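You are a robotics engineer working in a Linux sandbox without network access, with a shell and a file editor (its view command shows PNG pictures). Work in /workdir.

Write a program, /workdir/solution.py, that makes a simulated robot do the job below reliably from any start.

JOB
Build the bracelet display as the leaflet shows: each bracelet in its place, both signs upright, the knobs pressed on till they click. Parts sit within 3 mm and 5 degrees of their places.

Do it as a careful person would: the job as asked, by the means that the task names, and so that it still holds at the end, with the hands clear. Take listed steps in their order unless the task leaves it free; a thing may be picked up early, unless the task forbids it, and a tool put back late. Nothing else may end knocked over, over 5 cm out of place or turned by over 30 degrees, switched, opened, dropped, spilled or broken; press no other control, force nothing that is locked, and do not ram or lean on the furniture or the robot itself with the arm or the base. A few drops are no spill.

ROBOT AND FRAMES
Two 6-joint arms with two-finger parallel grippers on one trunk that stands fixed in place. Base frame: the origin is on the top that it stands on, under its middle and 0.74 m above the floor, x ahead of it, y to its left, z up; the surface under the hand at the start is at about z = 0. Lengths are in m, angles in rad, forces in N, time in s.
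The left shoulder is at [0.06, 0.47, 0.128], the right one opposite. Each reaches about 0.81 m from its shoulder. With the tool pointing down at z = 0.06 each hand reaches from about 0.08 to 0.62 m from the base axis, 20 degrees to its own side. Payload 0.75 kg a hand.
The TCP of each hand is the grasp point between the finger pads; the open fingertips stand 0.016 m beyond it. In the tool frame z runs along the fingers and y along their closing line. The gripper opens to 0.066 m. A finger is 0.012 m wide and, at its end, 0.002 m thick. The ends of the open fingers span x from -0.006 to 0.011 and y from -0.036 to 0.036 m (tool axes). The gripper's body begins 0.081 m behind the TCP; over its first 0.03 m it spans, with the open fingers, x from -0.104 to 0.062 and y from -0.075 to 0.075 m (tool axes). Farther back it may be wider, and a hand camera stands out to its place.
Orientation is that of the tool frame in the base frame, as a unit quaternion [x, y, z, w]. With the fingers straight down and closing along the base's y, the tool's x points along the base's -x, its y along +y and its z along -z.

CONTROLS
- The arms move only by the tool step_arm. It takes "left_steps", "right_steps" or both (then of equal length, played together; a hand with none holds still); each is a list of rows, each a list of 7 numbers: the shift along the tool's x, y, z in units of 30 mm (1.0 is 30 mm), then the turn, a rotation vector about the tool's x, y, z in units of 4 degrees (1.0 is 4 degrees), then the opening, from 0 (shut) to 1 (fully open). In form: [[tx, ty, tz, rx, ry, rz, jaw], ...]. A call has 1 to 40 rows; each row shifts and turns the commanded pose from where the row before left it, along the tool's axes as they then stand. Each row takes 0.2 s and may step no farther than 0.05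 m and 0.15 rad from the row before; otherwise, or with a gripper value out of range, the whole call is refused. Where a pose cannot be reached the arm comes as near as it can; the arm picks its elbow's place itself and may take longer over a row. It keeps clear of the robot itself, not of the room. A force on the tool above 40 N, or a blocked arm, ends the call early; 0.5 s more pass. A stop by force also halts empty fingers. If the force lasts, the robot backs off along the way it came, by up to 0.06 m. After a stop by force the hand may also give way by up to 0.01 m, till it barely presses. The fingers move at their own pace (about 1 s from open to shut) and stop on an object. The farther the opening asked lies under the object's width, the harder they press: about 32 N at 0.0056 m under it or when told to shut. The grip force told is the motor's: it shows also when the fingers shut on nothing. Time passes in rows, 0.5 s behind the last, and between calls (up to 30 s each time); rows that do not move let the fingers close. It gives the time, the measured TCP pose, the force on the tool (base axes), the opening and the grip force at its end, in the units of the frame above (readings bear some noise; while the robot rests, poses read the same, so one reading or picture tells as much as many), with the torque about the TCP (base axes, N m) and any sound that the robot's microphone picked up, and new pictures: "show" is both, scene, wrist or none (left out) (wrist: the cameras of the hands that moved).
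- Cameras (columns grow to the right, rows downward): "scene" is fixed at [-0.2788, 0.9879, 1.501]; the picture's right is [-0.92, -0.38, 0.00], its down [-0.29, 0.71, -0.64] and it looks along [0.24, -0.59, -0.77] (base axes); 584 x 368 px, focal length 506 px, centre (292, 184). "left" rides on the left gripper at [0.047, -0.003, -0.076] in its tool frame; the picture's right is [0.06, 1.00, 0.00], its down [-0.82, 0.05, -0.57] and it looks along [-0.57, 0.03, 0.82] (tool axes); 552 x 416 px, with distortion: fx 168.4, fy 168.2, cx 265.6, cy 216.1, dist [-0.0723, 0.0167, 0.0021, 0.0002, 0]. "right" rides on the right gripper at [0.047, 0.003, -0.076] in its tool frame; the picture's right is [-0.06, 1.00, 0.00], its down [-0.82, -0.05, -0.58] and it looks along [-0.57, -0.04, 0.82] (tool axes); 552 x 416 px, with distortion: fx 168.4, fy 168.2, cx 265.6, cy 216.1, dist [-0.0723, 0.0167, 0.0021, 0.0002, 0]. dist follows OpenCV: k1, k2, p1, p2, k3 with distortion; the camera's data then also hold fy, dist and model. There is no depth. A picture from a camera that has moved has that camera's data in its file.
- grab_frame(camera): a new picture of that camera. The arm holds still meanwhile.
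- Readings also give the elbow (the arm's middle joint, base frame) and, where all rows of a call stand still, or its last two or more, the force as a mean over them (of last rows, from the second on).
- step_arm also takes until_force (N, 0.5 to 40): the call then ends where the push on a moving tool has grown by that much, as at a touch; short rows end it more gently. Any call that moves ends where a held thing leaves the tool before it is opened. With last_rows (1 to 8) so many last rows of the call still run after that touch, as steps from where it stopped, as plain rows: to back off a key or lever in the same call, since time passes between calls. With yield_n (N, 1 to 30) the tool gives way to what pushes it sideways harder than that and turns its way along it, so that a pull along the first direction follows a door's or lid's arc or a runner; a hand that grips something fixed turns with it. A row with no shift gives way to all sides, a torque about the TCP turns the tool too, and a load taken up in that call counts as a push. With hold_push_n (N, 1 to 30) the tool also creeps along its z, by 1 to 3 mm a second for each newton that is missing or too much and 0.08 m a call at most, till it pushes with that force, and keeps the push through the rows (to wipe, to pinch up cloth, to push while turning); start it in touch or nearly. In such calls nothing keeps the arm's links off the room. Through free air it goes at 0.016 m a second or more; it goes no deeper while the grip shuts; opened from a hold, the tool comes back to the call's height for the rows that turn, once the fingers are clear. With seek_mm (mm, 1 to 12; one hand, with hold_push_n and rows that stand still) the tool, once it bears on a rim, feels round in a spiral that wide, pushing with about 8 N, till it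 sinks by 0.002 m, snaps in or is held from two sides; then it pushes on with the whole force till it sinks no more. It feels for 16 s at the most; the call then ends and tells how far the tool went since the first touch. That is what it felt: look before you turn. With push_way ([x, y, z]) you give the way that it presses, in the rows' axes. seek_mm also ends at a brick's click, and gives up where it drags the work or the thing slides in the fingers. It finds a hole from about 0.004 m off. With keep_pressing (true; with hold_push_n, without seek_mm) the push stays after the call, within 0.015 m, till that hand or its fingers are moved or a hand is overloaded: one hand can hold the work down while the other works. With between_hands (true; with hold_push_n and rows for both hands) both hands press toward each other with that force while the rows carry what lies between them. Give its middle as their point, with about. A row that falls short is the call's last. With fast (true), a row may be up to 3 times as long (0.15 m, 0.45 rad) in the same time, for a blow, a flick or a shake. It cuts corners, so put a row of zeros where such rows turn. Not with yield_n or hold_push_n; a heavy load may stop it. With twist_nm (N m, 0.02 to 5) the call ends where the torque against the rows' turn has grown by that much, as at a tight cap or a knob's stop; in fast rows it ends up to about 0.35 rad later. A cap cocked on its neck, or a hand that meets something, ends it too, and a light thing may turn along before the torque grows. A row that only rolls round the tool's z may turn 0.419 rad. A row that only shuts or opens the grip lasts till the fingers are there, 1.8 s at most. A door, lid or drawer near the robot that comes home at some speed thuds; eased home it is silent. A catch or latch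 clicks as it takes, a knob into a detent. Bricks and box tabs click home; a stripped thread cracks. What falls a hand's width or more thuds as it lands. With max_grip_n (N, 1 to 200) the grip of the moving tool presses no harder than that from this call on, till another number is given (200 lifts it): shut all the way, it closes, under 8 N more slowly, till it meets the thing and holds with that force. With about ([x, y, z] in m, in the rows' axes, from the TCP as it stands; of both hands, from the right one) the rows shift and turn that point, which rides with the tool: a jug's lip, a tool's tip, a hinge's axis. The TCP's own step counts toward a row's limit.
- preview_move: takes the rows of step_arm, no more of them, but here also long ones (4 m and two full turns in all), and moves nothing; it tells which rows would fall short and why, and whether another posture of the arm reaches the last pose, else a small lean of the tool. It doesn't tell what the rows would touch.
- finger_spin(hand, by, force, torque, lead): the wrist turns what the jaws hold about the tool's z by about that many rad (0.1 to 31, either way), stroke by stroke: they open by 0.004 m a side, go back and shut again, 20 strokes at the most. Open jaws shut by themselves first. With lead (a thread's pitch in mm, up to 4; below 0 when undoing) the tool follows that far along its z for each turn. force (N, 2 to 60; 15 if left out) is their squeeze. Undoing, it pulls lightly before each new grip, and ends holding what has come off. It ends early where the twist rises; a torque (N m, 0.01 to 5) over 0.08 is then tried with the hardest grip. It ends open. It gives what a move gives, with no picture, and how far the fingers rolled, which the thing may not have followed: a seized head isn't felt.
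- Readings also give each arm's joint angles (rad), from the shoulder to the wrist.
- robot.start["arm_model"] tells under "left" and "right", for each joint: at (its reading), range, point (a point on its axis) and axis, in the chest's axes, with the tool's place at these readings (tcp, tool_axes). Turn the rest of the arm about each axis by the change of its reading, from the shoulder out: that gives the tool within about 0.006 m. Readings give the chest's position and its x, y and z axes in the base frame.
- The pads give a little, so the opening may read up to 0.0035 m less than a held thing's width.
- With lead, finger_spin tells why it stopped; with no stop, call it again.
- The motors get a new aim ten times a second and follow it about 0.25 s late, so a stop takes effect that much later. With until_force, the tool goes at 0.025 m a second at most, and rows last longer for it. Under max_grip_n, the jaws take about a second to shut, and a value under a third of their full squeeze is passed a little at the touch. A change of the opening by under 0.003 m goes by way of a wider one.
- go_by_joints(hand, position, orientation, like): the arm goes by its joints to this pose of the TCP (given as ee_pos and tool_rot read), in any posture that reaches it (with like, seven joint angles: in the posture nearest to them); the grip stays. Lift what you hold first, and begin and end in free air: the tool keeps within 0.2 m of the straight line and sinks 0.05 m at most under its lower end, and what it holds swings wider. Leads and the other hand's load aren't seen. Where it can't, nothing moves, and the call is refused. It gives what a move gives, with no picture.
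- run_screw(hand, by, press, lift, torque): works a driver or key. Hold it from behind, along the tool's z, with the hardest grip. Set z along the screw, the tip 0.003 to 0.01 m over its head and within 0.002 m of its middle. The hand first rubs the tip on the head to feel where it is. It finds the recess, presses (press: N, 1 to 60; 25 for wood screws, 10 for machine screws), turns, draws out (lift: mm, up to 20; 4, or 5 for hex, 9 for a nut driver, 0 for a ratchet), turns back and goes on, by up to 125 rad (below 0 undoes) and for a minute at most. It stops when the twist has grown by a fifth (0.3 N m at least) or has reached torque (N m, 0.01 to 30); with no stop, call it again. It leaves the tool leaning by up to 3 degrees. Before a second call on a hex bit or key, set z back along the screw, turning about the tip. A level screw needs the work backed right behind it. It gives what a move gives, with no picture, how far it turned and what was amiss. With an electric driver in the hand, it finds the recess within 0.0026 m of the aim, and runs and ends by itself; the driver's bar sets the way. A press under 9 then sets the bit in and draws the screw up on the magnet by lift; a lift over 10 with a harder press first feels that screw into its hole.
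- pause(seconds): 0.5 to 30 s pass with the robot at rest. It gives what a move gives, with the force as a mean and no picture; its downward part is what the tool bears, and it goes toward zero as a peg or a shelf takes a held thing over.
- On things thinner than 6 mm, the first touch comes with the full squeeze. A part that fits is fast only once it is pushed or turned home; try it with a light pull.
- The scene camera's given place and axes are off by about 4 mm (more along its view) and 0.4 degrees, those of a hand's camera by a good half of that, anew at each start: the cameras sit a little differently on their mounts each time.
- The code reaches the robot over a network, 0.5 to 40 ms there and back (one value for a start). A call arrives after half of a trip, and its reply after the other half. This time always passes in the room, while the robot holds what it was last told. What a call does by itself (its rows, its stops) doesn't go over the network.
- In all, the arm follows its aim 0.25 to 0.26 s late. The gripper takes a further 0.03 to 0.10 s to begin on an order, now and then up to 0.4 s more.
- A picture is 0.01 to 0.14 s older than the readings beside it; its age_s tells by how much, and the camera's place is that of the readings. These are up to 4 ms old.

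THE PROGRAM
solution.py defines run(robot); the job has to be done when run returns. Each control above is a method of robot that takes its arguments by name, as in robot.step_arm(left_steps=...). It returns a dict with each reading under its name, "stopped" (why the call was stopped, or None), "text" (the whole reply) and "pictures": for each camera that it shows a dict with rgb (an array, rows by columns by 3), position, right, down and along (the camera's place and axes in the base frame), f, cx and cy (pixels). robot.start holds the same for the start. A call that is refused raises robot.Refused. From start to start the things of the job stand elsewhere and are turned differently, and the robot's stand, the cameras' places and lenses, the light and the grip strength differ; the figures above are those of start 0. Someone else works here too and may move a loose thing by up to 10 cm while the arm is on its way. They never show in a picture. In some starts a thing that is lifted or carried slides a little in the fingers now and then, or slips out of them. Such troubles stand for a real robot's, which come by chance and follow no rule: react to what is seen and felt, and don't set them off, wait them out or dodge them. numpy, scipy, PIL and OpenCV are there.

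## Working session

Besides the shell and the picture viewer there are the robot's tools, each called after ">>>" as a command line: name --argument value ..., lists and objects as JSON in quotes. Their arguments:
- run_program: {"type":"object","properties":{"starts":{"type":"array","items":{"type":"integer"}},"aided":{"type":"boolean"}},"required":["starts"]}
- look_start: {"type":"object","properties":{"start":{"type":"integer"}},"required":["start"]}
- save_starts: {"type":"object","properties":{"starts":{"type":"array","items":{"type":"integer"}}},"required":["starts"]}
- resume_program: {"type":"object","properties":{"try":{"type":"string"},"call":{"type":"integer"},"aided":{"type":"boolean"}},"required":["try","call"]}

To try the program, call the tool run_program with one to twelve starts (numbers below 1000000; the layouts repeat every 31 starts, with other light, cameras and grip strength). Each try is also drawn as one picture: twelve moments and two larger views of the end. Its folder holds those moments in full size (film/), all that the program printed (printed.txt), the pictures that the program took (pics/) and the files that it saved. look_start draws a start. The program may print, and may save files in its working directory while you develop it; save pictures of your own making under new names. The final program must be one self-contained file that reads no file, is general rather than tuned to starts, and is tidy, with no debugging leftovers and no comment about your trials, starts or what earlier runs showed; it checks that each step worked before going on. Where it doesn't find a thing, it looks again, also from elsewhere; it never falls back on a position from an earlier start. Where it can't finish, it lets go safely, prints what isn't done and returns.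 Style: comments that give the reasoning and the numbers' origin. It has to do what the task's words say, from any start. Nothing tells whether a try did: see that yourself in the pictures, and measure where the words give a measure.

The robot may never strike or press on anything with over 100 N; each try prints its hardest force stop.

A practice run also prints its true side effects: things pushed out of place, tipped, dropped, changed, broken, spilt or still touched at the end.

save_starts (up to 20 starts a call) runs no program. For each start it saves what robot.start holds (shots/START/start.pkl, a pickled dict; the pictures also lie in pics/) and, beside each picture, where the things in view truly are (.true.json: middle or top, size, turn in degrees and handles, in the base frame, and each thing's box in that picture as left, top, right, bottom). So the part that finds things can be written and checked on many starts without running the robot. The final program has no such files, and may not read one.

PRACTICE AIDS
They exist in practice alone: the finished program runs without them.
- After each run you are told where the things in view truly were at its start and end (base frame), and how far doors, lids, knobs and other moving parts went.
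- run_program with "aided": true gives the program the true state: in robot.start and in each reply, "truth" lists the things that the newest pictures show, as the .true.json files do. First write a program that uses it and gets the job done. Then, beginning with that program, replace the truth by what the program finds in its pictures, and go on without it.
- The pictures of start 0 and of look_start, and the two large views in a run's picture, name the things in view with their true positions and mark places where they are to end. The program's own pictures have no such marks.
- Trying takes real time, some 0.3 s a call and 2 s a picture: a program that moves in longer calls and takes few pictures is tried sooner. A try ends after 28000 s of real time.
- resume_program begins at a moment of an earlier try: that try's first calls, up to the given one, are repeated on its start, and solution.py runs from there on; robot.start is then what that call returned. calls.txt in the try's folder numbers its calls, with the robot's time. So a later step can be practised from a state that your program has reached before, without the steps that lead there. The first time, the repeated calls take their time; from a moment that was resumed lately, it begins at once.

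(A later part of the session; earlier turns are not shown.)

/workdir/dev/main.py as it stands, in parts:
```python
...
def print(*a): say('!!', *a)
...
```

>>> run_program --starts '[292,293,294,295,296,297,298,299,300,301,302,303]'

```text
start 292: the program ran to its end; ended at 872 s after 726 calls; force stops 0; side effects: none; picture: runs/059_start292/film.png
truly, at the start (base frame, m): display base middle [0.376, -0.083, 0.022], turned -90.0 degrees; display roll middle [0.156, 0.245, 0.049], turned 173.0 degrees; display roll middle [0.451, -0.396, 0.049], turned 126.0 degrees; purple bracelet middle [0.06, -0.249, 0.009], turned 1.0 degrees; teal bracelet middle [0.138, 0.058, 0.009], turned -118.0 degrees; pink bracelet middle [0.449, -0.267, 0.009], turned 178.0 degrees; yellow bracelet middle [0.427, 0.12, 0.009], turned -4.0 degrees; white bracelet middle [0.312, 0.115, 0.009], turned 26.0 degrees; grey bracelet middle [0.325, -0.267, 0.009], turned 31.0 degrees; top bar middle [0.121, -0.108, 0.01], turned -120.0 degrees; header sign middle [0.259, -0.375, 0.035], turned -70.0 degrees; price sign middle [0.203, -0.396, 0.03], turned -70.0 degrees; brass knob middle [0.427, 0.254, 0.011], turned 4.0 degrees; brass knob middle [0.276, 0.217, 0.011], turned -139.0 degrees; hand crank middle [0.404, 0.32, 0.031], turned -180.0 degrees; bar rest middle [0.188, -0.153, 0.006], turned -61.0 degrees
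truly, at the end (base frame, m): display base middle [0.376, -0.083, 0.022], turned -90.0 degrees; display roll middle [0.39, -0.02, 0.071], turned -157.0 degrees; display roll middle [0.39, -0.144, 0.071], turned 124.0 degrees; purple bracelet middle [0.386, -0.023, 0.031], turned -154.0 degrees; teal bracelet middle [0.386, -0.143, 0.031], turned 155.0 degrees; pink bracelet middle [0.386, -0.02, 0.049], turned -180.0 degrees; yellow bracelet middle [0.387, -0.145, 0.049], turned 180.0 degrees; white bracelet middle [0.386, -0.019, 0.067], turned 155.0 degrees; grey bracelet middle [0.388, -0.146, 0.067], turned -154.0 degrees; top bar middle [0.389, -0.082, 0.11], turned -90.0 degrees; header sign middle [0.389, -0.081, 0.135], turned 89.0 degrees; price sign middle [0.332, -0.083, 0.042], turned 90.0 degrees; brass knob middle [0.39, -0.02, 0.121], turned -134.0 degrees; brass knob middle [0.39, -0.144, 0.121], turned -124.0 degrees; cover plate middle [0.26, 0.397, 0.013], turned -90.0 degrees; sign holder middle [0.229, -0.387, 0.01], turned -69.0 degrees
brass knob: stopped in row 6 (left hand): the held thing left the tool; the commanded pose is now the measured one
The display is built.

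start 293: the program ran to its end; ended at 712 s after 598 calls; force stops 0; side effects: none; picture: runs/059_start293/film.png
truly, at the start (base frame, m): display base middle [0.336, -0.084, 0.022], turned -94.0 degrees; display roll middle [0.466, 0.105, 0.049], turned 95.0 degrees; display roll middle [0.46, -0.048, 0.049], turned 171.0 degrees; purple bracelet middle [0.104, -0.207, 0.009], turned -97.0 degrees; teal bracelet middle [0.205, 0.018, 0.009], turned 26.0 degrees; pink bracelet middle [0.445, -0.265, 0.009], turned 121.0 degrees; yellow bracelet middle [0.36, 0.17, 0.009], turned 177.0 degrees; white bracelet middle [0.576, 0.199, 0.009], turned -44.0 degrees; grey bracelet middle [0.409, -0.435, 0.009], turned -159.0 degrees; top bar middle [0.195, -0.147, 0.022], turned -91.0 degrees; header sign middle [0.34, -0.313, 0.035], turned -114.0 degrees; price sign middle [0.285, -0.288, 0.03], turned -114.0 degrees; brass knob middle [0.124, -0.037, 0.011], turned 134.0 degrees; brass knob middle [0.405, 0.092, 0.011], turned 158.0 degrees; sign holder middle [0.312, -0.3, 0.01], turned -114.0 degrees; hand crank middle [0.404, 0.32, 0.031], turned -180.0 degrees
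truly, at the end (base frame, m): display base middle [0.336, -0.084, 0.022], turned -94.0 degrees; display roll middle [0.354, -0.023, 0.071], turned 76.0 degrees; display roll middle [0.345, -0.146, 0.071], turned 163.0 degrees; purple bracelet middle [0.35, -0.024, 0.031], turned -159.0 degrees; teal bracelet middle [0.344, -0.146, 0.031], turned 151.0 degrees; pink bracelet middle [0.35, -0.024, 0.049], turned 176.0 degrees; yellow bracelet middle [0.343, -0.147, 0.049], turned 176.0 degrees; white bracelet middle [0.352, -0.022, 0.067], turned 151.0 degrees; grey bracelet middle [0.341, -0.148, 0.067], turned -159.0 degrees; top bar middle [0.35, -0.084, 0.11], turned 86.0 degrees; header sign middle [0.35, -0.084, 0.135], turned 86.0 degrees; price sign middle [0.292, -0.08, 0.042], turned 86.0 degrees; brass knob middle [0.345, -0.146, 0.121], turned 133.0 degrees; brass knob middle [0.354, -0.023, 0.121], turned 158.0 degrees; cover plate middle [0.26, 0.397, 0.013], turned -90.0 degrees; cord hook middle [0.39, 0.475, 0.029], turned -90.0 degrees
The display is built.

start 294: the program ran to its end; ended at 778 s after 655 calls; force stops 0; side effects: none; picture: runs/059_start294/film.png
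truly, at the start (base frame, m): display base middle [0.336, -0.08, 0.022], turned -86.0 degrees; display roll middle [0.09, 0.094, 0.049], turned 143.0 degrees; display roll middle [0.481, -0.104, 0.049], turned -152.0 degrees; purple bracelet middle [0.203, -0.253, 0.009], turned 48.0 degrees; teal bracelet middle [0.131, 0.278, 0.009], turned 113.0 degrees; pink bracelet middle [0.475, -0.2, 0.009], turned 101.0 degrees; yellow bracelet middle [0.295, 0.192, 0.009], turned 27.0 degrees; white bracelet middle [0.478, 0.184, 0.009], turned 169.0 degrees; grey bracelet middle [0.354, -0.341, 0.009], turned 101.0 degrees; top bar middle [0.172, 0.007, 0.022], turned 100.0 degrees; header sign middle [0.241, -0.365, 0.035], turned -84.0 degrees; price sign middle [0.181, -0.371, 0.03], turned -84.0 degrees; brass knob middle [0.38, 0.196, 0.011], turned -83.0 degrees; brass knob middle [0.44, 0.012, 0.011], turned -142.0 degrees; hand crank middle [0.404, 0.32, 0.031], turned -180.0 degrees; cord hook middle [0.39, 0.375, 0.029], turned -90.0 degrees
truly, at the end (base frame, m): display base middle [0.336, -0.081, 0.022], turned -86.0 degrees; display roll middle [0.346, -0.018, 0.071], turned -167.0 degrees; display roll middle [0.354, -0.141, 0.071], turned -154.0 degrees; purple bracelet middle [0.343, -0.02, 0.031], turned -152.0 degrees; teal bracelet middle [0.35, -0.141, 0.031], turned 158.0 degrees; pink bracelet middle [0.343, -0.02, 0.049], turned -177.0 degrees; yellow bracelet middle [0.35, -0.142, 0.049], turned -177.0 degrees; white bracelet middle [0.343, -0.016, 0.067], turned 159.0 degrees; grey bracelet middle [0.352, -0.142, 0.067], turned -152.0 degrees; top bar middle [0.35, -0.079, 0.11], turned -86.0 degrees; header sign middle [0.35, -0.079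, 0.135], turned 94.0 degrees; price sign middle [0.292, -0.084, 0.042], turned 93.0 degrees; brass knob middle [0.346, -0.018, 0.121], turned -30.0 degrees; brass knob middle [0.354, -0.141, 0.121], turned -138.0 degrees; cover plate middle [0.26, 0.397, 0.013], turned -90.0 degrees; sign holder middle [0.211, -0.368, 0.01], turned -85.0 degrees
The display is built.

start 295: the program ran to its end; ended at 780 s after 633 calls; force stops 0; side effects: none; picture: runs/059_start295/film.png
truly, at the start (base frame, m): display base middle [0.344, -0.094, 0.022], turned -90.0 degrees; display roll middle [0.39, 0.181, 0.049], turned -175.0 degrees; display roll middle [0.476, -0.055, 0.049], turned 32.0 degrees; purple bracelet middle [0.14, -0.284, 0.009], turned 3.0 degrees; teal bracelet middle [0.383, 0.096, 0.009], turned 154.0 degrees; pink bracelet middle [0.406, -0.342, 0.009], turned 10.0 degrees; yellow bracelet middle [0.551, 0.213, 0.009], turned 167.0 degrees; white bracelet middle [0.207, 0.229, 0.009], turned -133.0 degrees; grey bracelet middle [0.086, -0.121, 0.009], turned -1.0 degrees; top bar middle [0.185, 0.066, 0.01], turned -148.0 degrees; header sign middle [0.292, -0.363, 0.035], turned -79.0 degrees; price sign middle [0.233, -0.374, 0.03], turned -79.0 degrees; brass knob middle [0.328, 0.175, 0.011], turned -153.0 degrees; brass knob middle [0.467, 0.044, 0.011], turned -77.0 degrees; bar rest middle [0.21, -0.08, 0.006], turned -90.0 degrees; hand crank middle [0.404, 0.32, 0.031], turned -180.0 degrees
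truly, at the end (base frame, m): display base middle [0.344, -0.094, 0.022], turned -90.0 degrees; display roll middle [0.359, -0.032, 0.071], turned -161.0 degrees; display roll middle [0.358, -0.156, 0.071], turned 35.0 degrees; purple bracelet middle [0.354, -0.033, 0.031], turned -155.0 degrees; teal bracelet middle [0.356, -0.154, 0.031], turned 155.0 degrees; pink bracelet middle [0.355, -0.031, 0.049], turned 180.0 degrees; yellow bracelet middle [0.354, -0.156, 0.049], turned 180.0 degrees; white bracelet middle [0.355, -0.031, 0.067], turned 155.0 degrees; grey bracelet middle [0.356, -0.157, 0.067], turned -155.0 degrees; top bar middle [0.358, -0.094, 0.11], turned -90.0 degrees; header sign middle [0.357, -0.093, 0.135], turned 90.0 degrees; price sign middle [0.3, -0.095, 0.042], turned 90.0 degrees; brass knob middle [0.359, -0.032, 0.121], turned -97.0 degrees; brass knob middle [0.358, -0.156, 0.121], turned -75.0 degrees; cover plate middle [0.26, 0.397, 0.013], turned -90.0 degrees; sign holder middle [0.262, -0.369, 0.01], turned -79.0 degrees
The display is built.

start 296: the program ran to its end; ended at 690 s after 558 calls; force stops 0; side effects: none; picture: runs/059_start296/film.png
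truly, at the start (base frame, m): display base middle [0.348, -0.082, 0.022], turned -88.0 degrees; display roll middle [0.138, 0.242, 0.049], turned -130.0 degrees; display roll middle [0.474, -0.066, 0.049], turned 142.0 degrees; purple bracelet middle [0.34, -0.453, 0.009], turned -148.0 degrees; teal bracelet middle [0.331, 0.117, 0.009], turned 143.0 degrees; pink bracelet middle [0.535, -0.362, 0.009], turned 125.0 degrees; yellow bracelet middle [0.126, 0.137, 0.009], turned -119.0 degrees; white bracelet middle [0.437, 0.183, 0.009], turned -87.0 degrees; grey bracelet middle [0.175, -0.267, 0.009], turned -155.0 degrees; top bar middle [0.133, -0.103, 0.019], turned 47.0 degrees; header sign middle [0.345, -0.313, 0.035], turned -58.0 degrees; price sign middle [0.294, -0.345, 0.03], turned -58.0 degrees; brass knob middle [0.477, 0.099, 0.011], turned 153.0 degrees; brass knob middle [0.159, 0.021, 0.011], turned 54.0 degrees; bar rest middle [0.173, -0.083, 0.006], turned -103.0 degrees; sign holder middle [0.32, -0.329, 0.01], turned -58.0 degrees
truly, at the end (base frame, m): display base middle [0.348, -0.082, 0.022], turned -88.0 degrees; display roll middle [0.359, -0.019, 0.071], turned -90.0 degrees; display roll middle [0.364, -0.144, 0.071], turned 136.0 degrees; purple bracelet middle [0.357, -0.021, 0.031], turned -153.0 degrees; teal bracelet middle [0.361, -0.142, 0.031], turned 157.0 degrees; pink bracelet middle [0.357, -0.019, 0.049], turned -178.0 degrees; yellow bracelet middle [0.361, -0.143, 0.049], turned -178.0 degrees; white bracelet middle [0.357, -0.019, 0.067], turned 157.0 degrees; grey bracelet middle [0.362, -0.144, 0.067], turned -153.0 degrees; top bar middle [0.361, -0.081, 0.11], turned 92.0 degrees; header sign middle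 [0.361, -0.08, 0.135], turned 92.0 degrees; price sign middle [0.303, -0.085, 0.042], turned 92.0 degrees; brass knob middle [0.359, -0.019, 0.121], turned 167.0 degrees; brass knob middle [0.364, -0.144, 0.121], turned 52.0 degrees; cover plate middle [0.26, 0.397, 0.013], turned -90.0 degrees; cord hook middle [0.39, 0.475, 0.029], turned -90.0 degrees
The display is built.

start 297: the program ran to its end; ended at 816 s after 714 calls; force stops 0; side effects: none; picture: runs/059_start297/film.png
truly, at the start (base frame, m): display base middle [0.354, -0.079, 0.022], turned -90.0 degrees; display roll middle [0.417, 0.234, 0.049], turned -150.0 degrees; display roll middle [0.473, -0.08, 0.049], turned -40.0 degrees; purple bracelet middle [0.107, -0.298, 0.009], turned -154.0 degrees; teal bracelet middle [0.141, 0.056, 0.009], turned -80.0 degrees; pink bracelet middle [0.414, -0.251, 0.009], turned 101.0 degrees; yellow bracelet middle [0.446, 0.097, 0.009], turned -19.0 degrees; white bracelet middle [0.27, 0.143, 0.009], turned -107.0 degrees; grey bracelet middle [0.228, -0.251, 0.009], turned -179.0 degrees; top bar middle [0.134, -0.088, 0.01], turned -70.0 degrees; header sign middle [0.298, -0.36, 0.035], turned -91.0 degrees; price sign middle [0.238, -0.359, 0.03], turned -91.0 degrees; brass knob middle [0.112, 0.125, 0.011], turned 9.0 degrees; brass knob middle [0.239, 0.049, 0.011], turned -159.0 degrees; sign holder middle [0.268, -0.36, 0.01], turned -91.0 degrees; bar rest middle [0.2, -0.086, 0.006], turned -99.0 degrees
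truly, at the end (base frame, m): display base middle [0.354, -0.079, 0.022], turned -90.0 degrees; display roll middle [0.368, -0.017, 0.071], turned -148.0 degrees; display roll middle [0.368, -0.141, 0.071], turned -47.0 degrees; purple bracelet middle [0.365, -0.018, 0.031], turned -155.0 degrees; teal bracelet middle [0.365, -0.139, 0.031], turned 156.0 degrees; pink bracelet middle [0.366, -0.017, 0.049], turned -180.0 degrees; yellow bracelet middle [0.366, -0.141, 0.049], turned -180.0 degrees; white bracelet middle [0.366, -0.016, 0.067], turned 155.0 degrees; grey bracelet middle [0.366, -0.142, 0.067], turned -154.0 degrees; top bar middle [0.368, -0.079, 0.11], turned -90.0 degrees; header sign middle [0.367, -0.078, 0.135], turned 90.0 degrees; price sign middle [0.31, -0.078, 0.042], turned 91.0 degrees; brass knob middle [0.368, -0.017, 0.121], turned -16.0 degrees; brass knob middle [0.368, -0.141, 0.121], turned -161.0 degrees; cover plate middle [0.26, 0.397, 0.013], turned -90.0 degrees; sign holder middle [0.269, -0.36, 0.01], turned -91.0 degrees
white bracelet: it isn't where it was
The display is built.

start 298: the program ran to its end; ended at 725 s after 594 calls; force stops 0; side effects: none; picture: runs/059_start298/film.png
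truly, at the start (base frame, m): display base middle [0.369, -0.073, 0.022], turned -86.0 degrees; display roll middle [0.276, 0.258, 0.049], turned 98.0 degrees; display roll middle [0.481, -0.113, 0.049], turned 165.0 degrees; purple bracelet middle [0.48, -0.377, 0.009], turned 44.0 degrees; teal bracelet middle [0.081, 0.086, 0.009], turned -108.0 degrees; pink bracelet middle [0.469, -0.27, 0.009], turned -82.0 degrees; yellow bracelet middle [0.195, 0.157, 0.009], turned -26.0 degrees; white bracelet middle [0.232, 0.056, 0.009], turned 163.0 degrees; grey bracelet middle [0.226, -0.42, 0.009], turned -141.0 degrees; top bar middle [0.119, -0.085, 0.01], turned -68.0 degrees; header sign middle [0.33, -0.265, 0.035], turned -81.0 degrees; price sign middle [0.271, -0.274, 0.03], turned -81.0 degrees; brass knob middle [0.388, 0.176, 0.011], turned 35.0 degrees; brass knob middle [0.323, 0.143, 0.011], turned -180.0 degrees; sign holder middle [0.301, -0.27, 0.01], turned -81.0 degrees; hand crank middle [0.404, 0.32, 0.031], turned -180.0 degrees
truly, at the end (base frame, m): display base middle [0.369, -0.073, 0.022], turned -86.0 degrees; display roll middle [0.379, -0.01, 0.071], turned 132.0 degrees; display roll middle [0.387, -0.134, 0.071], turned -179.0 degrees; purple bracelet middle [0.377, -0.01, 0.031], turned -150.0 degrees; teal bracelet middle [0.384, -0.133, 0.031], turned 159.0 degrees; pink bracelet middle [0.377, -0.01, 0.049], turned -176.0 degrees; yellow bracelet middle [0.383, -0.134, 0.049], turned -176.0 degrees; white bracelet middle [0.376, -0.009, 0.067], turned 158.0 degrees; grey bracelet middle [0.384, -0.135, 0.067], turned -151.0 degrees; top bar middle [0.382, -0.071, 0.11], turned -86.0 degrees; header sign middle [0.382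, -0.071, 0.135], turned 94.0 degrees; price sign middle [0.326, -0.076, 0.042], turned 94.0 degrees; brass knob middle [0.379, -0.01, 0.121], turned 65.0 degrees; brass knob middle [0.387, -0.134, 0.121], turned -144.0 degrees; cover plate middle [0.26, 0.397, 0.013], turned -90.0 degrees; cord hook middle [0.39, 0.425, 0.029], turned -90.0 degrees
The display is built.

start 299: the program ran to its end; ended at 759 s after 652 calls; force stops 0; side effects: none; picture: runs/059_start299/film.png
truly, at the start (base frame, m): display base middle [0.339, -0.079, 0.022], turned -85.0 degrees; display roll middle [0.341, 0.241, 0.049], turned -62.0 degrees; display roll middle [0.414, -0.428, 0.049], turned -6.0 degrees; purple bracelet middle [0.143, -0.2, 0.009], turned -145.0 degrees; teal bracelet middle [0.167, 0.039, 0.009], turned 142.0 degrees; pink bracelet middle [0.44, -0.273, 0.009], turned 4.0 degrees; yellow bracelet middle [0.455, 0.099, 0.009], turned -18.0 degrees; white bracelet middle [0.31, 0.132, 0.009], turned 23.0 degrees; grey bracelet middle [0.331, -0.262, 0.009], turned 29.0 degrees; top bar middle [0.462, -0.058, 0.01], turned -94.0 degrees; header sign middle [0.352, -0.381, 0.035], turned -81.0 degrees; price sign middle [0.293, -0.39, 0.03], turned -81.0 degrees; brass knob middle [0.466, 0.181, 0.011], turned 145.0 degrees; brass knob middle [0.13, -0.055, 0.011], turned -103.0 degrees; hand crank middle [0.404, 0.32, 0.031], turned -180.0 degrees; bar rest middle [0.21, -0.08, 0.006], turned -90.0 degrees
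truly, at the end (base frame, m): display base middle [0.339, -0.079, 0.022], turned -85.0 degrees; display roll middle [0.348, -0.016, 0.071], turned -43.0 degrees; display roll middle [0.359, -0.14, 0.071], turned -7.0 degrees; purple bracelet middle [0.346, -0.017, 0.031], turned -148.0 degrees; teal bracelet middle [0.357, -0.139, 0.031], turned 159.0 degrees; pink bracelet middle [0.344, -0.017, 0.049], turned -175.0 degrees; yellow bracelet middle [0.354, -0.139, 0.049], turned -175.0 degrees; white bracelet middle [0.345, -0.016, 0.067], turned 160.0 degrees; grey bracelet middle [0.356, -0.141, 0.067], turned -151.0 degrees; top bar middle [0.354, -0.077, 0.11], turned -85.0 degrees; header sign middle [0.354, -0.076, 0.135], turned 95.0 degrees; price sign middle [0.295, -0.084, 0.042], turned 95.0 degrees; brass knob middle [0.348, -0.016, 0.121], turned 151.0 degrees; brass knob middle [0.359, -0.14, 0.121], turned 172.0 degrees; cover plate middle [0.26, 0.397, 0.013], turned -90.0 degrees; sign holder middle [0.321, -0.386, 0.01], turned -81.0 degrees
yellow bracelet: it isn't where it was
The display is built.

start 300: the program ran to its end; ended at 848 s after 732 calls; force stops 0; side effects: none; picture: runs/059_start300/film.png
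truly, at the start (base frame, m): display base middle [0.398, -0.089, 0.022], turned -91.0 degrees; display roll middle [0.329, 0.085, 0.049], turned 125.0 degrees; display roll middle [0.5, -0.312, 0.049], turned 19.0 degrees; purple bracelet middle [0.239, -0.196, 0.009], turned 153.0 degrees; teal bracelet middle [0.068, 0.101, 0.009], turned 102.0 degrees; pink bracelet middle [0.39, -0.464, 0.009], turned 86.0 degrees; yellow bracelet middle [0.421, 0.099, 0.009], turned -19.0 degrees; white bracelet middle [0.187, 0.062, 0.009], turned 153.0 degrees; grey bracelet middle [0.397, -0.286, 0.009], turned 180.0 degrees; top bar middle [0.106, -0.098, 0.01], turned -95.0 degrees; header sign middle [0.3, -0.334, 0.035], turned -119.0 degrees; price sign middle [0.248, -0.305, 0.03], turned -119.0 degrees; brass knob middle [0.467, 0.178, 0.011], turned -153.0 degrees; brass knob middle [0.188, 0.241, 0.011], turned -26.0 degrees; bar rest middle [0.21, -0.08, 0.006], turned -90.0 degrees; sign holder middle [0.274, -0.319, 0.01], turned -119.0 degrees
truly, at the end (base frame, m): display base middle [0.398, -0.089, 0.022], turned -91.0 degrees; display roll middle [0.414, -0.027, 0.071], turned 178.0 degrees; display roll middle [0.411, -0.151, 0.071], turned 31.0 degrees; purple bracelet middle [0.412, -0.029, 0.031], turned -156.0 degrees; teal bracelet middle [0.407, -0.151, 0.031], turned 154.0 degrees; pink bracelet middle [0.411, -0.027, 0.049], turned 179.0 degrees; yellow bracelet middle [0.408, -0.151, 0.049], turned 179.0 degrees; white bracelet middle [0.412, -0.025, 0.067], turned 153.0 degrees; grey bracelet middle [0.408, -0.153, 0.067], turned -156.0 degrees; top bar middle [0.412, -0.089, 0.11], turned 89.0 degrees; header sign middle [0.411, -0.089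, 0.135], turned 89.0 degrees; price sign middle [0.354, -0.088, 0.042], turned 89.0 degrees; brass knob middle [0.411, -0.151, 0.121], turned -149.0 degrees; brass knob middle [0.414, -0.027, 0.121], turned 90.0 degrees; cover plate middle [0.26, 0.397, 0.013], turned -90.0 degrees; cord hook middle [0.39, 0.375, 0.029], turned -90.0 degrees
The display is built.

start 301: the program ran to its end; ended at 822 s after 690 calls; force stops 0; side effects: none; picture: runs/059_start301/film.png
truly, at the start (base frame, m): display base middle [0.372, -0.08, 0.022], turned -89.0 degrees; display roll middle [0.333, 0.212, 0.049], turned -69.0 degrees; display roll middle [0.238, -0.403, 0.049], turned -21.0 degrees; purple bracelet middle [0.397, -0.439, 0.009], turned 147.0 degrees; teal bracelet middle [0.087, -0.092, 0.009], turned -173.0 degrees; pink bracelet middle [0.446, -0.325, 0.009], turned 156.0 degrees; yellow bracelet middle [0.519, 0.179, 0.009], turned 63.0 degrees; white bracelet middle [0.224, 0.116, 0.009], turned -39.0 degrees; grey bracelet middle [0.336, -0.274, 0.009], turned 8.0 degrees; top bar middle [0.257, -0.047, 0.015], turned -75.0 degrees; header sign middle [0.203, -0.267, 0.035], turned -99.0 degrees; price sign middle [0.144, -0.257, 0.03], turned -99.0 degrees; brass knob middle [0.484, -0.014, 0.011], turned -40.0 degrees; brass knob middle [0.231, 0.24, 0.011], turned -109.0 degrees; bar rest middle [0.23, -0.092, 0.006], turned -76.0 degrees; hand crank middle [0.404, 0.32, 0.031], turned -180.0 degrees
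truly, at the end (base frame, m): display base middle [0.371, -0.08, 0.022], turned -89.0 degrees; display roll middle [0.384, -0.018, 0.071], turned -52.0 degrees; display roll middle [0.386, -0.142, 0.071], turned 53.0 degrees; purple bracelet middle [0.381, -0.019, 0.031], turned -153.0 degrees; teal bracelet middle [0.384, -0.141, 0.031], turned 155.0 degrees; pink bracelet middle [0.381, -0.019, 0.049], turned -179.0 degrees; yellow bracelet middle [0.383, -0.142, 0.049], turned -178.0 degrees; white bracelet middle [0.38, -0.017, 0.067], turned 156.0 degrees; grey bracelet middle [0.384, -0.143, 0.067], turned -152.0 degrees; top bar middle [0.385, -0.079, 0.11], turned -89.0 degrees; header sign middle [0.385, -0.08, 0.135], turned 91.0 degrees; price sign middle [0.327, -0.081, 0.042], turned 91.0 degrees; brass knob middle [0.386, -0.142, 0.121], turned 175.0 degrees; brass knob middle [0.384, -0.018, 0.121], turned 15.0 degrees; cover plate middle [0.26, 0.397, 0.013], turned -90.0 degrees; cord hook middle [0.39, 0.475, 0.029], turned -90.0 degrees
The display is built.

start 302: the program ran to its end; ended at 772 s after 631 calls; force stops 0; side effects: none; picture: runs/059_start302/film.png
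truly, at the start (base frame, m): display base middle [0.337, -0.079, 0.022], turned -91.0 degrees; display roll middle [0.145, 0.225, 0.049], turned -14.0 degrees; display roll middle [0.449, -0.099, 0.049], turned 163.0 degrees; purple bracelet middle [0.091, -0.234, 0.009], turned -25.0 degrees; teal bracelet middle [0.22, 0.035, 0.009], turned 0.0 degrees; pink bracelet middle [0.449, -0.266, 0.009], turned 21.0 degrees; yellow bracelet middle [0.407, 0.114, 0.009], turned 65.0 degrees; white bracelet middle [0.284, 0.144, 0.009], turned -6.0 degrees; grey bracelet middle [0.387, -0.438, 0.009], turned 59.0 degrees; top bar middle [0.13, -0.093, 0.01], turned -85.0 degrees; header sign middle [0.291, -0.371, 0.035], turned -117.0 degrees; price sign middle [0.238, -0.344, 0.03], turned -117.0 degrees; brass knob middle [0.147, 0.079, 0.011], turned 151.0 degrees; brass knob middle [0.215, 0.15, 0.011], turned 28.0 degrees; sign holder middle [0.264, -0.358, 0.01], turned -117.0 degrees; bar rest middle [0.21, -0.08, 0.006], turned -90.0 degrees
truly, at the end (base frame, m): display base middle [0.337, -0.079, 0.022], turned -91.0 degrees; display roll middle [0.352, -0.018, 0.071], turned 24.0 degrees; display roll middle [0.35, -0.142, 0.071], turned 157.0 degrees; purple bracelet middle [0.348, -0.019, 0.031], turned -156.0 degrees; teal bracelet middle [0.347, -0.14, 0.031], turned 154.0 degrees; pink bracelet middle [0.349, -0.017, 0.049], turned 179.0 degrees; yellow bracelet middle [0.346, -0.141, 0.049], turned 179.0 degrees; white bracelet middle [0.349, -0.017, 0.067], turned 154.0 degrees; grey bracelet middle [0.347, -0.142, 0.067], turned -156.0 degrees; top bar middle [0.351, -0.079, 0.11], turned 89.0 degrees; header sign middle [0.351, -0.079,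 0.135], turned 89.0 degrees; price sign middle [0.293, -0.079, 0.042], turned 89.0 degrees; brass knob middle [0.35, -0.142, 0.121], turned 153.0 degrees; brass knob middle [0.352, -0.018, 0.121], turned 87.0 degrees; cover plate middle [0.26, 0.397, 0.013], turned -90.0 degrees; sign holder middle [0.265, -0.358, 0.01], turned -117.0 degrees
purple bracelet: it has been moved
purple bracelet: it isn't where it was
The display is built.

start 303: the program ran to its end; ended at 806 s after 682 calls; force stops 0; side effects: none; picture: runs/059_start303/film.png
truly, at the start (base frame, m): display base middle [0.315, -0.097, 0.022], turned -90.0 degrees; display roll middle [0.479, 0.041, 0.049], turned 23.0 degrees; display roll middle [0.247, -0.416, 0.049], turned -122.0 degrees; purple bracelet middle [0.136, -0.253, 0.009], turned 69.0 degrees; teal bracelet middle [0.167, 0.121, 0.009], turned -130.0 degrees; pink bracelet middle [0.469, -0.272, 0.009], turned -101.0 degrees; yellow bracelet middle [0.49, 0.199, 0.009], turned -19.0 degrees; white bracelet middle [0.371, 0.115, 0.009], turned 47.0 degrees; grey bracelet middle [0.363, -0.427, 0.009], turned 92.0 degrees; top bar middle [0.12, -0.08, 0.017], turned 121.0 degrees; header sign middle [0.326, -0.299, 0.035], turned -72.0 degrees; price sign middle [0.269, -0.317, 0.03], turned -72.0 degrees; brass knob middle [0.458, -0.049, 0.011], turned 64.0 degrees; brass knob middle [0.171, 0.204, 0.011], turned -90.0 degrees; sign holder middle [0.298, -0.308, 0.01], turned -72.0 degrees; bar rest middle [0.185, -0.082, 0.006], turned -98.0 degrees
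truly, at the end (base frame, m): display base middle [0.316, -0.094, 0.022], turned -90.0 degrees; display roll middle [0.33, -0.032, 0.071], turned 9.0 degrees; display roll middle [0.33, -0.156, 0.071], turned -126.0 degrees; purple bracelet middle [0.327, -0.034, 0.031], turned -155.0 degrees; teal bracelet middle [0.328, -0.155, 0.031], turned 155.0 degrees; pink bracelet middle [0.328, -0.033, 0.049], turned -179.0 degrees; yellow bracelet middle [0.327, -0.156, 0.049], turned 180.0 degrees; white bracelet middle [0.328, -0.031, 0.067], turned 155.0 degrees; grey bracelet middle [0.327, -0.157, 0.067], turned -155.0 degrees; top bar middle [0.33, -0.093, 0.11], turned 90.0 degrees; header sign middle [0.33, -0.092, 0.135], turned 90.0 degrees; price sign middle [0.271, -0.095, 0.042], turned 90.0 degrees; brass knob middle [0.33, -0.156, 0.121], turned 67.0 degrees; brass knob middle [0.33, -0.032, 0.121], turned 2.0 degrees; cover plate middle [0.26, 0.397, 0.013], turned -90.0 degrees; sign holder middle [0.294, -0.31, 0.01], turned -72.0 degrees
The display is built.
```

```bash
cd /workdir; cat dev/judge.py; cp solution.py tmp/solution_059.py
python3 dev/judge.py <<'E'
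292|376 -83 -90|390 -20 390 -144|386 -23 -154 386 -143 155 386 -20 -180 387 -145 180 386 -19 155 388 -146 -154|389 -82|389 -81 135 89|332 -83 42 90
293|336 -84 -94|354 -23 345 -146|350 -24 -159 344 -146 151 350 -24 176 343 -147 176 352 -22 151 341 -148 -159|350 -84|350 -84 135 86|292 -80 42 86
294|336 -81 -86|346 -18 354 -141|343 -20 -152 350 -141 158 343 -20 -177 350 -142 -177 343 -16 159 352 -142 -152|350 -79|350 -79 135 94|292 -84 42 93
295|344 -94 -90|359 -32 358 -156|354 -33 -155 356 -154 155 355 -31 180 354 -156 180 355 -31 155 356 -157 -155|358 -94|357 -93 135 90|300 -95 42 90
296|348 -82 -88|359 -19 364 -144|357 -21 -153 361 -142 157 357 -19 -178 361 -143 -178 357 -19 157 362 -144 -153|361 -81|361 -80 135 92|303 -85 42 92
297|354 -79 -90|368 -17 368 -141|365 -18 -155 365 -139 156 366 -17 -180 366 -141 -180 366 -16 155 366 -142 -154|368 -79|367 -78 135 90|310 -78 42 91
298|369 -73 -86|379 -10 387 -134|377 -10 -150 384 -133 159 377 -10 -176 383 -134 -176 376 -9 158 384 -135 -151|382 -71|382 -71 135 94|326 -76 42 94
299|339 -79 -85|348 -16 359 -140|346 -17 -148 357 -139 159 344 -17 -175 354 -139 -175 345 -16 160 356 -141 -151|354 -77|354 -76 135 95|295 -84 42 95
300|398 -89 -91|414 -27 411 -151|412 -29 -156 407 -151 154 411 -27 179 408 -151 179 412 -25 153 408 -153 -156|412 -89|411 -89 135 89|354 -88 42 89
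301|371 -80 -89|384 -18 386 -142|381 -19 -153 384 -141 155 381 -19 -179 383 -142 -178 380 -17 156 384 -143 -152|385 -79|385 -80 135 91|327 -81 42 91
302|337 -79 -91|352 -18 350 -142|348 -19 -156 347 -140 154 349 -17 179 346 -141 179 349 -17 154 347 -142 -156|351 -79|351 -79 135 89|293 -79 42 89
303|316 -94 -90|330 -32 330 -156|327 -34 -155 328 -155 155 328 -33 -179 327 -156 180 328 -31 155 327 -157 -155|330 -93|330 -92 135 90|271 -95 42 90
E
for d in runs/059_*; do echo "== $d"; cat $d/printed.txt; done
```

```text
"""stdin lines: start | base x y yaw | rollL x y rollR x y | 6 rings x y yaw | bar x y | header x y z yaw | price x y z yaw   (mm, deg)"""
import sys,numpy as np
for l in sys.stdin:
    if not l.strip(): continue
    f=[np.array(p.split(),float) for p in l.split('|')]; b=f[1]; a=np.radians(b[2]+90); R=np.array([[np.cos(a),-np.sin(a)],[np.sin(a),np.cos(a)]])
    P=lambda x,y:b[:2]+R@[x,y]; w=lambda d,m=360:(d+m/2)%m-m/2
    rolls=f[2].reshape(2,2); pegs=[P(14,62),P(14,-62)]; near=[min(rolls,key=lambda r:np.linalg.norm(r-p)) for p in pegs]
    out=[]; bad=False
    for k,(r,kn) in enumerate(zip(f[3].reshape(6,3),(25,-25,0,0,-25,25))):
        c=r[:2]-3*np.array([np.cos(np.radians(r[2])),np.sin(np.radians(r[2]))]); e=np.linalg.norm(c-(pegs[k%2]+near[k%2])/2); d=w(r[2]-(b[2]+270+kn))
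        out.append('%.1f/%d'%(e,d)); bad|=e>3 or abs(d)>5
    rest=[(np.linalg.norm(n-p),0) for n,p in zip(near,pegs)]+[(np.linalg.norm(f[4]-P(14,0)),0)]+[(np.linalg.norm(s[:3]-[*p,z]),w(s[3]-b[2],180)) for s,p,z in((f[5],P(14,0),135),(f[6],P(-44.5,0),42))]
    bad|=any(e>3 or abs(d)>5 for e,d in rest)
    m=(near[0]+near[1])/2; u=(near[0]-near[1]); n=np.array([u[1],-u[0]])/np.linalg.norm(u)
    across=[(f[5][:2]-f[4])@n,(f[6][:2]-m)@n+58.5]      # a sign that leans by 7 degrees is 2 mm off across its slot
    print(int(f[0][0]),'FAIL' if bad else 'ok  ','rings',*out,'| rolls,bar,head,price',*['%.1f/%d'%x for x in rest],'| across',*['%.1f%s'%(a,' LEAN?'*int(abs(a)>1.2)) for a in across])
292 ok   rings 1.8/1 1.3/0 1.1/0 0.5/0 1.3/0 0.7/1 | rolls,bar,head,price 1.0/0 1.0/0 1.4/0 2.2/-1 0.5/0 | across 0.0 0.5
293 ok   rings 1.4/0 1.7/0 1.6/0 1.0/0 0.6/0 1.6/0 | rolls,bar,head,price 0.3/0 1.0/0 1.0/0 1.0/0 1.0/0 | across 0.0 0.8
294 ok   rings 0.5/-1 1.5/-1 1.8/-1 1.2/-1 1.0/0 1.0/-1 | rolls,bar,head,price 0.4/0 0.9/0 1.0/0 1.0/0 0.4/-1 | across 0.0 0.3
295 ok   rings 1.8/0 1.0/0 1.1/0 1.0/0 0.8/0 0.8/0 | rolls,bar,head,price 1.0/0 0.0/0 0.0/0 1.4/0 1.1/0 | across -1.0 0.0
296 ok   rings 0.4/0 0.6/0 0.7/0 0.8/0 1.0/0 1.2/0 | rolls,bar,head,price 1.0/0 0.5/0 1.1/0 1.8/0 1.5/0 | across 0.0 -0.1
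297 ok   rings 0.4/0 0.8/1 1.0/0 1.0/0 0.8/0 0.8/1 | rolls,bar,head,price 0.0/0 0.0/0 0.0/0 1.4/0 1.1/1 | across -1.0 0.5
298 ok   rings 1.8/1 0.4/0 1.2/0 1.2/0 0.1/-1 0.7/0 | rolls,bar,head,price 0.4/0 0.3/0 1.4/0 1.4/0 1.4/0 | across 0.0 1.4 LEAN?
299 ok   rings 1.0/2 1.2/-1 1.1/0 2.0/0 1.0/0 0.2/-1 | rolls,bar,head,price 0.5/0 0.8/0 1.3/0 2.1/0 1.2/0 | across 0.1 -0.3
300 ok   rings 1.4/0 1.7/0 0.5/0 0.1/0 1.4/-1 0.7/0 | rolls,bar,head,price 1.0/0 0.2/0 0.2/0 1.0/0 0.5/0 | across -1.0 -0.0
301 ok   rings 0.4/1 0.8/-1 1.1/0 0.0/1 1.3/0 0.7/2 | rolls,bar,head,price 0.2/0 0.3/0 0.8/0 0.2/0 0.5/0 | across -0.0 0.5
302 ok   rings 1.3/0 0.4/0 0.6/0 1.1/0 0.8/0 0.9/0 | rolls,bar,head,price 0.8/0 0.8/0 0.2/0 0.2/0 0.9/0 | across 0.0 0.5
303 ok   rings 0.8/0 0.8/0 1.4/1 0.0/0 0.8/0 0.4/0 | rolls,bar,head,price 0.0/0 0.0/0 1.0/0 2.0/0 1.1/0 | across 0.0 -0.5
== runs/059_start292
brass knob: stopped in row 6 (left hand): the held thing left the tool; the commanded pose is now the measured one
The display is built.
== runs/059_start293
The display is built.
== runs/059_start294
The display is built.
== runs/059_start295
The display is built.
== runs/059_start296
The display is built.
== runs/059_start297
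white bracelet: it isn't where it was
The display is built.
== runs/059_start298
The display is built.
== runs/059_start299
yellow bracelet: it isn't where it was
The display is built.
== runs/059_start300
The display is built.
== runs/059_start301
The display is built.
== runs/059_start302
purple bracelet: it has been moved
purple bracelet: it isn't where it was
The display is built.
== runs/059_start303
The display is built.
```

View /workdir/runs/059_start298/film.png

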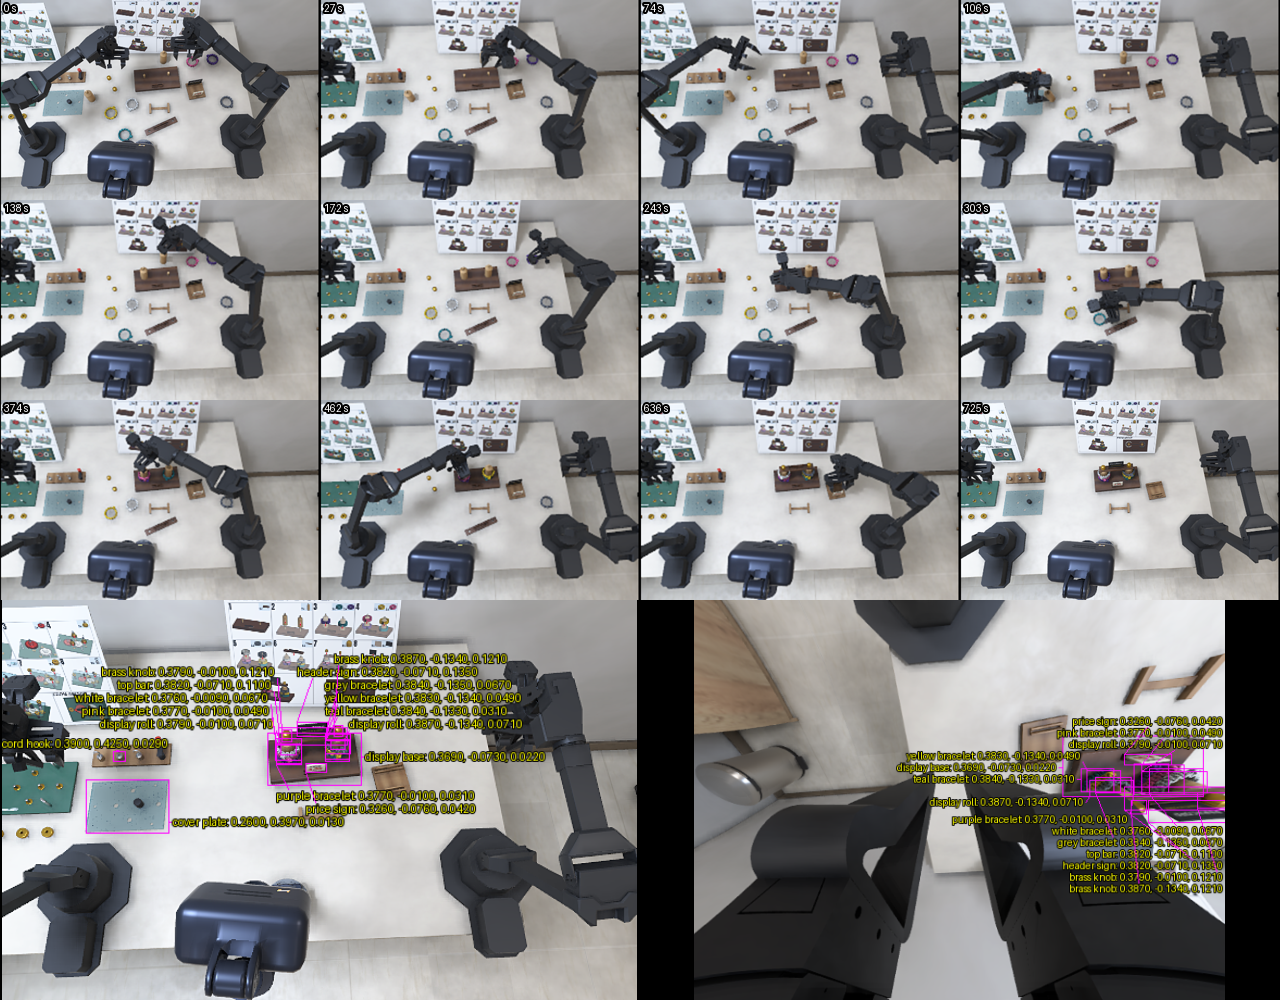

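```bash
cd /workdir; cat dev/probe.py; tail -5 runs/059_start298/calls.txt | cut -c1-200; ls runs/059_start298 runs/059_start298/pics | tail -20; grep -n "left the tool" runs/059_start292/calls.txt | cut -c1-250
```

```text
def run(robot):
    seen = {}
    for camera in ("scene", "right", "left"):
        t = robot.grab_frame(camera=camera).get("truth") or []
        for x in (t["things"] if isinstance(t, dict) else t):
            if any(w in x["name"] for w in ("purple", "pink", "white", "base", "roll", "knob")):
                seen[x["name"], round(x["centre"][1], 2)] = x
    for x in seen.values():
        print(x["name"], x["centre"], x["yaw"], x["tilt"], x["foot_top_z"])
590 716.1 s step_arm
591 716.2 s grab_frame
592 720.5 s step_arm
593 720.5 s grab_frame
594 725.4 s step_arm
596_right.json
596_right.png
598_right.json
598_right.png
603_right.json
603_right.png
605_right.json
605_right.png
610_right.json
610_right.png
618_right.json
618_right.png
620_right.json
620_right.png
622_right.json
622_right.png
639_right.json
639_right.png
641_right.json
641_right.png
```

```bash
cd /workdir; cmp solution.py tmp/solution_059.py && echo saved; cat > solution.py <<'E'
def run(robot):
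    seen = {}
    for camera in ("scene", "right", "left"):
        t = robot.grab_frame(camera=camera).get("truth") or []
        for x in (t["things"] if isinstance(t, dict) else t):
            if any(w in x["name"] for w in ("sign", "base", "bar", "knob", "bracelet")):
                seen[x["name"], round(x["centre"][1], 2)] = x
    for x in seen.values():
        print(x["name"], x["centre"], x["yaw"], "tilt", x["tilt"], x["foot_top_z"])
E
grep -n -i "stopped\|thud\|left the" runs/059_start292/calls.txt | head; ls runs/059_start292
```

```text
saved
calls.txt
film
film.png
pics
printed.txt
solution.py
```

>>> resume_program --try "059_start298" --call 594 --aided true

```text
start 298: the program ran to its end; ended at 726 s after 3 calls; force stops 0; side effects: none; picture: runs/060_start298/film.png
truly, at the start (base frame, m): display base middle [0.369, -0.073, 0.022], turned -86.0 degrees; display roll middle [0.276, 0.258, 0.049], turned 98.0 degrees; display roll middle [0.481, -0.113, 0.049], turned 165.0 degrees; purple bracelet middle [0.48, -0.377, 0.009], turned 44.0 degrees; teal bracelet middle [0.081, 0.086, 0.009], turned -108.0 degrees; pink bracelet middle [0.469, -0.27, 0.009], turned -82.0 degrees; yellow bracelet middle [0.195, 0.157, 0.009], turned -26.0 degrees; white bracelet middle [0.232, 0.056, 0.009], turned 163.0 degrees; grey bracelet middle [0.226, -0.42, 0.009], turned -141.0 degrees; top bar middle [0.119, -0.085, 0.01], turned -68.0 degrees; header sign middle [0.33, -0.265, 0.035], turned -81.0 degrees; price sign middle [0.271, -0.274, 0.03], turned -81.0 degrees; brass knob middle [0.388, 0.176, 0.011], turned 35.0 degrees; brass knob middle [0.323, 0.143, 0.011], turned -180.0 degrees; sign holder middle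 [0.301, -0.27, 0.01], turned -81.0 degrees; hand crank middle [0.404, 0.32, 0.031], turned -180.0 degrees
truly, at the end (base frame, m): display base middle [0.369, -0.073, 0.022], turned -86.0 degrees; display roll middle [0.379, -0.01, 0.071], turned 132.0 degrees; display roll middle [0.387, -0.134, 0.071], turned -179.0 degrees; purple bracelet middle [0.377, -0.01, 0.031], turned -150.0 degrees; teal bracelet middle [0.384, -0.133, 0.031], turned 159.0 degrees; pink bracelet middle [0.377, -0.01, 0.049], turned -176.0 degrees; yellow bracelet middle [0.383, -0.134, 0.049], turned -176.0 degrees; white bracelet middle [0.376, -0.009, 0.067], turned 158.0 degrees; grey bracelet middle [0.384, -0.135, 0.067], turned -151.0 degrees; top bar middle [0.382, -0.071, 0.11], turned -86.0 degrees; header sign middle [0.382, -0.071, 0.135], turned 94.0 degrees; price sign middle [0.326, -0.076, 0.042], turned 94.0 degrees; brass knob middle [0.379, -0.01, 0.121], turned 65.0 degrees; brass knob middle [0.387, -0.134, 0.121], turned -144.0 degrees; cover plate middle [0.26, 0.397, 0.013], turned -90.0 degrees; cord hook middle [0.39, 0.425, 0.029], turned -90.0 degrees
display base [0.369, -0.073, 0.022] -86.0 tilt 0 [0.0, 0.044]
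purple bracelet [0.377, -0.01, 0.031] -150.0 tilt 0 [0.022, 0.04]
teal bracelet [0.384, -0.133, 0.031] 159.0 tilt 0 [0.022, 0.04]
pink bracelet [0.377, -0.01, 0.049] -176.0 tilt 0 [0.04, 0.058]
yellow bracelet [0.383, -0.134, 0.049] -176.0 tilt 0 [0.04, 0.058]
white bracelet [0.376, -0.009, 0.067] 158.0 tilt 0 [0.058, 0.075]
grey bracelet [0.384, -0.135, 0.067] -151.0 tilt 0 [0.058, 0.075]
top bar [0.382, -0.071, 0.11] -86.0 tilt 0 [0.1, 0.119]
header sign [0.382, -0.071, 0.135] 94.0 tilt 0 [0.11, 0.16]
price sign [0.326, -0.076, 0.042] 94.0 tilt 0 [0.022, 0.062]
brass knob [0.379, -0.01, 0.121] 65.0 tilt 0 [0.11, 0.131]
brass knob [0.387, -0.134, 0.121] -144.0 tilt 0 [0.11, 0.131]
```

```bash
cd /workdir; cp tmp/solution_059.py solution.py; cmp solution.py tmp/solution_v14.py && echo restored
```

```text
restored
```

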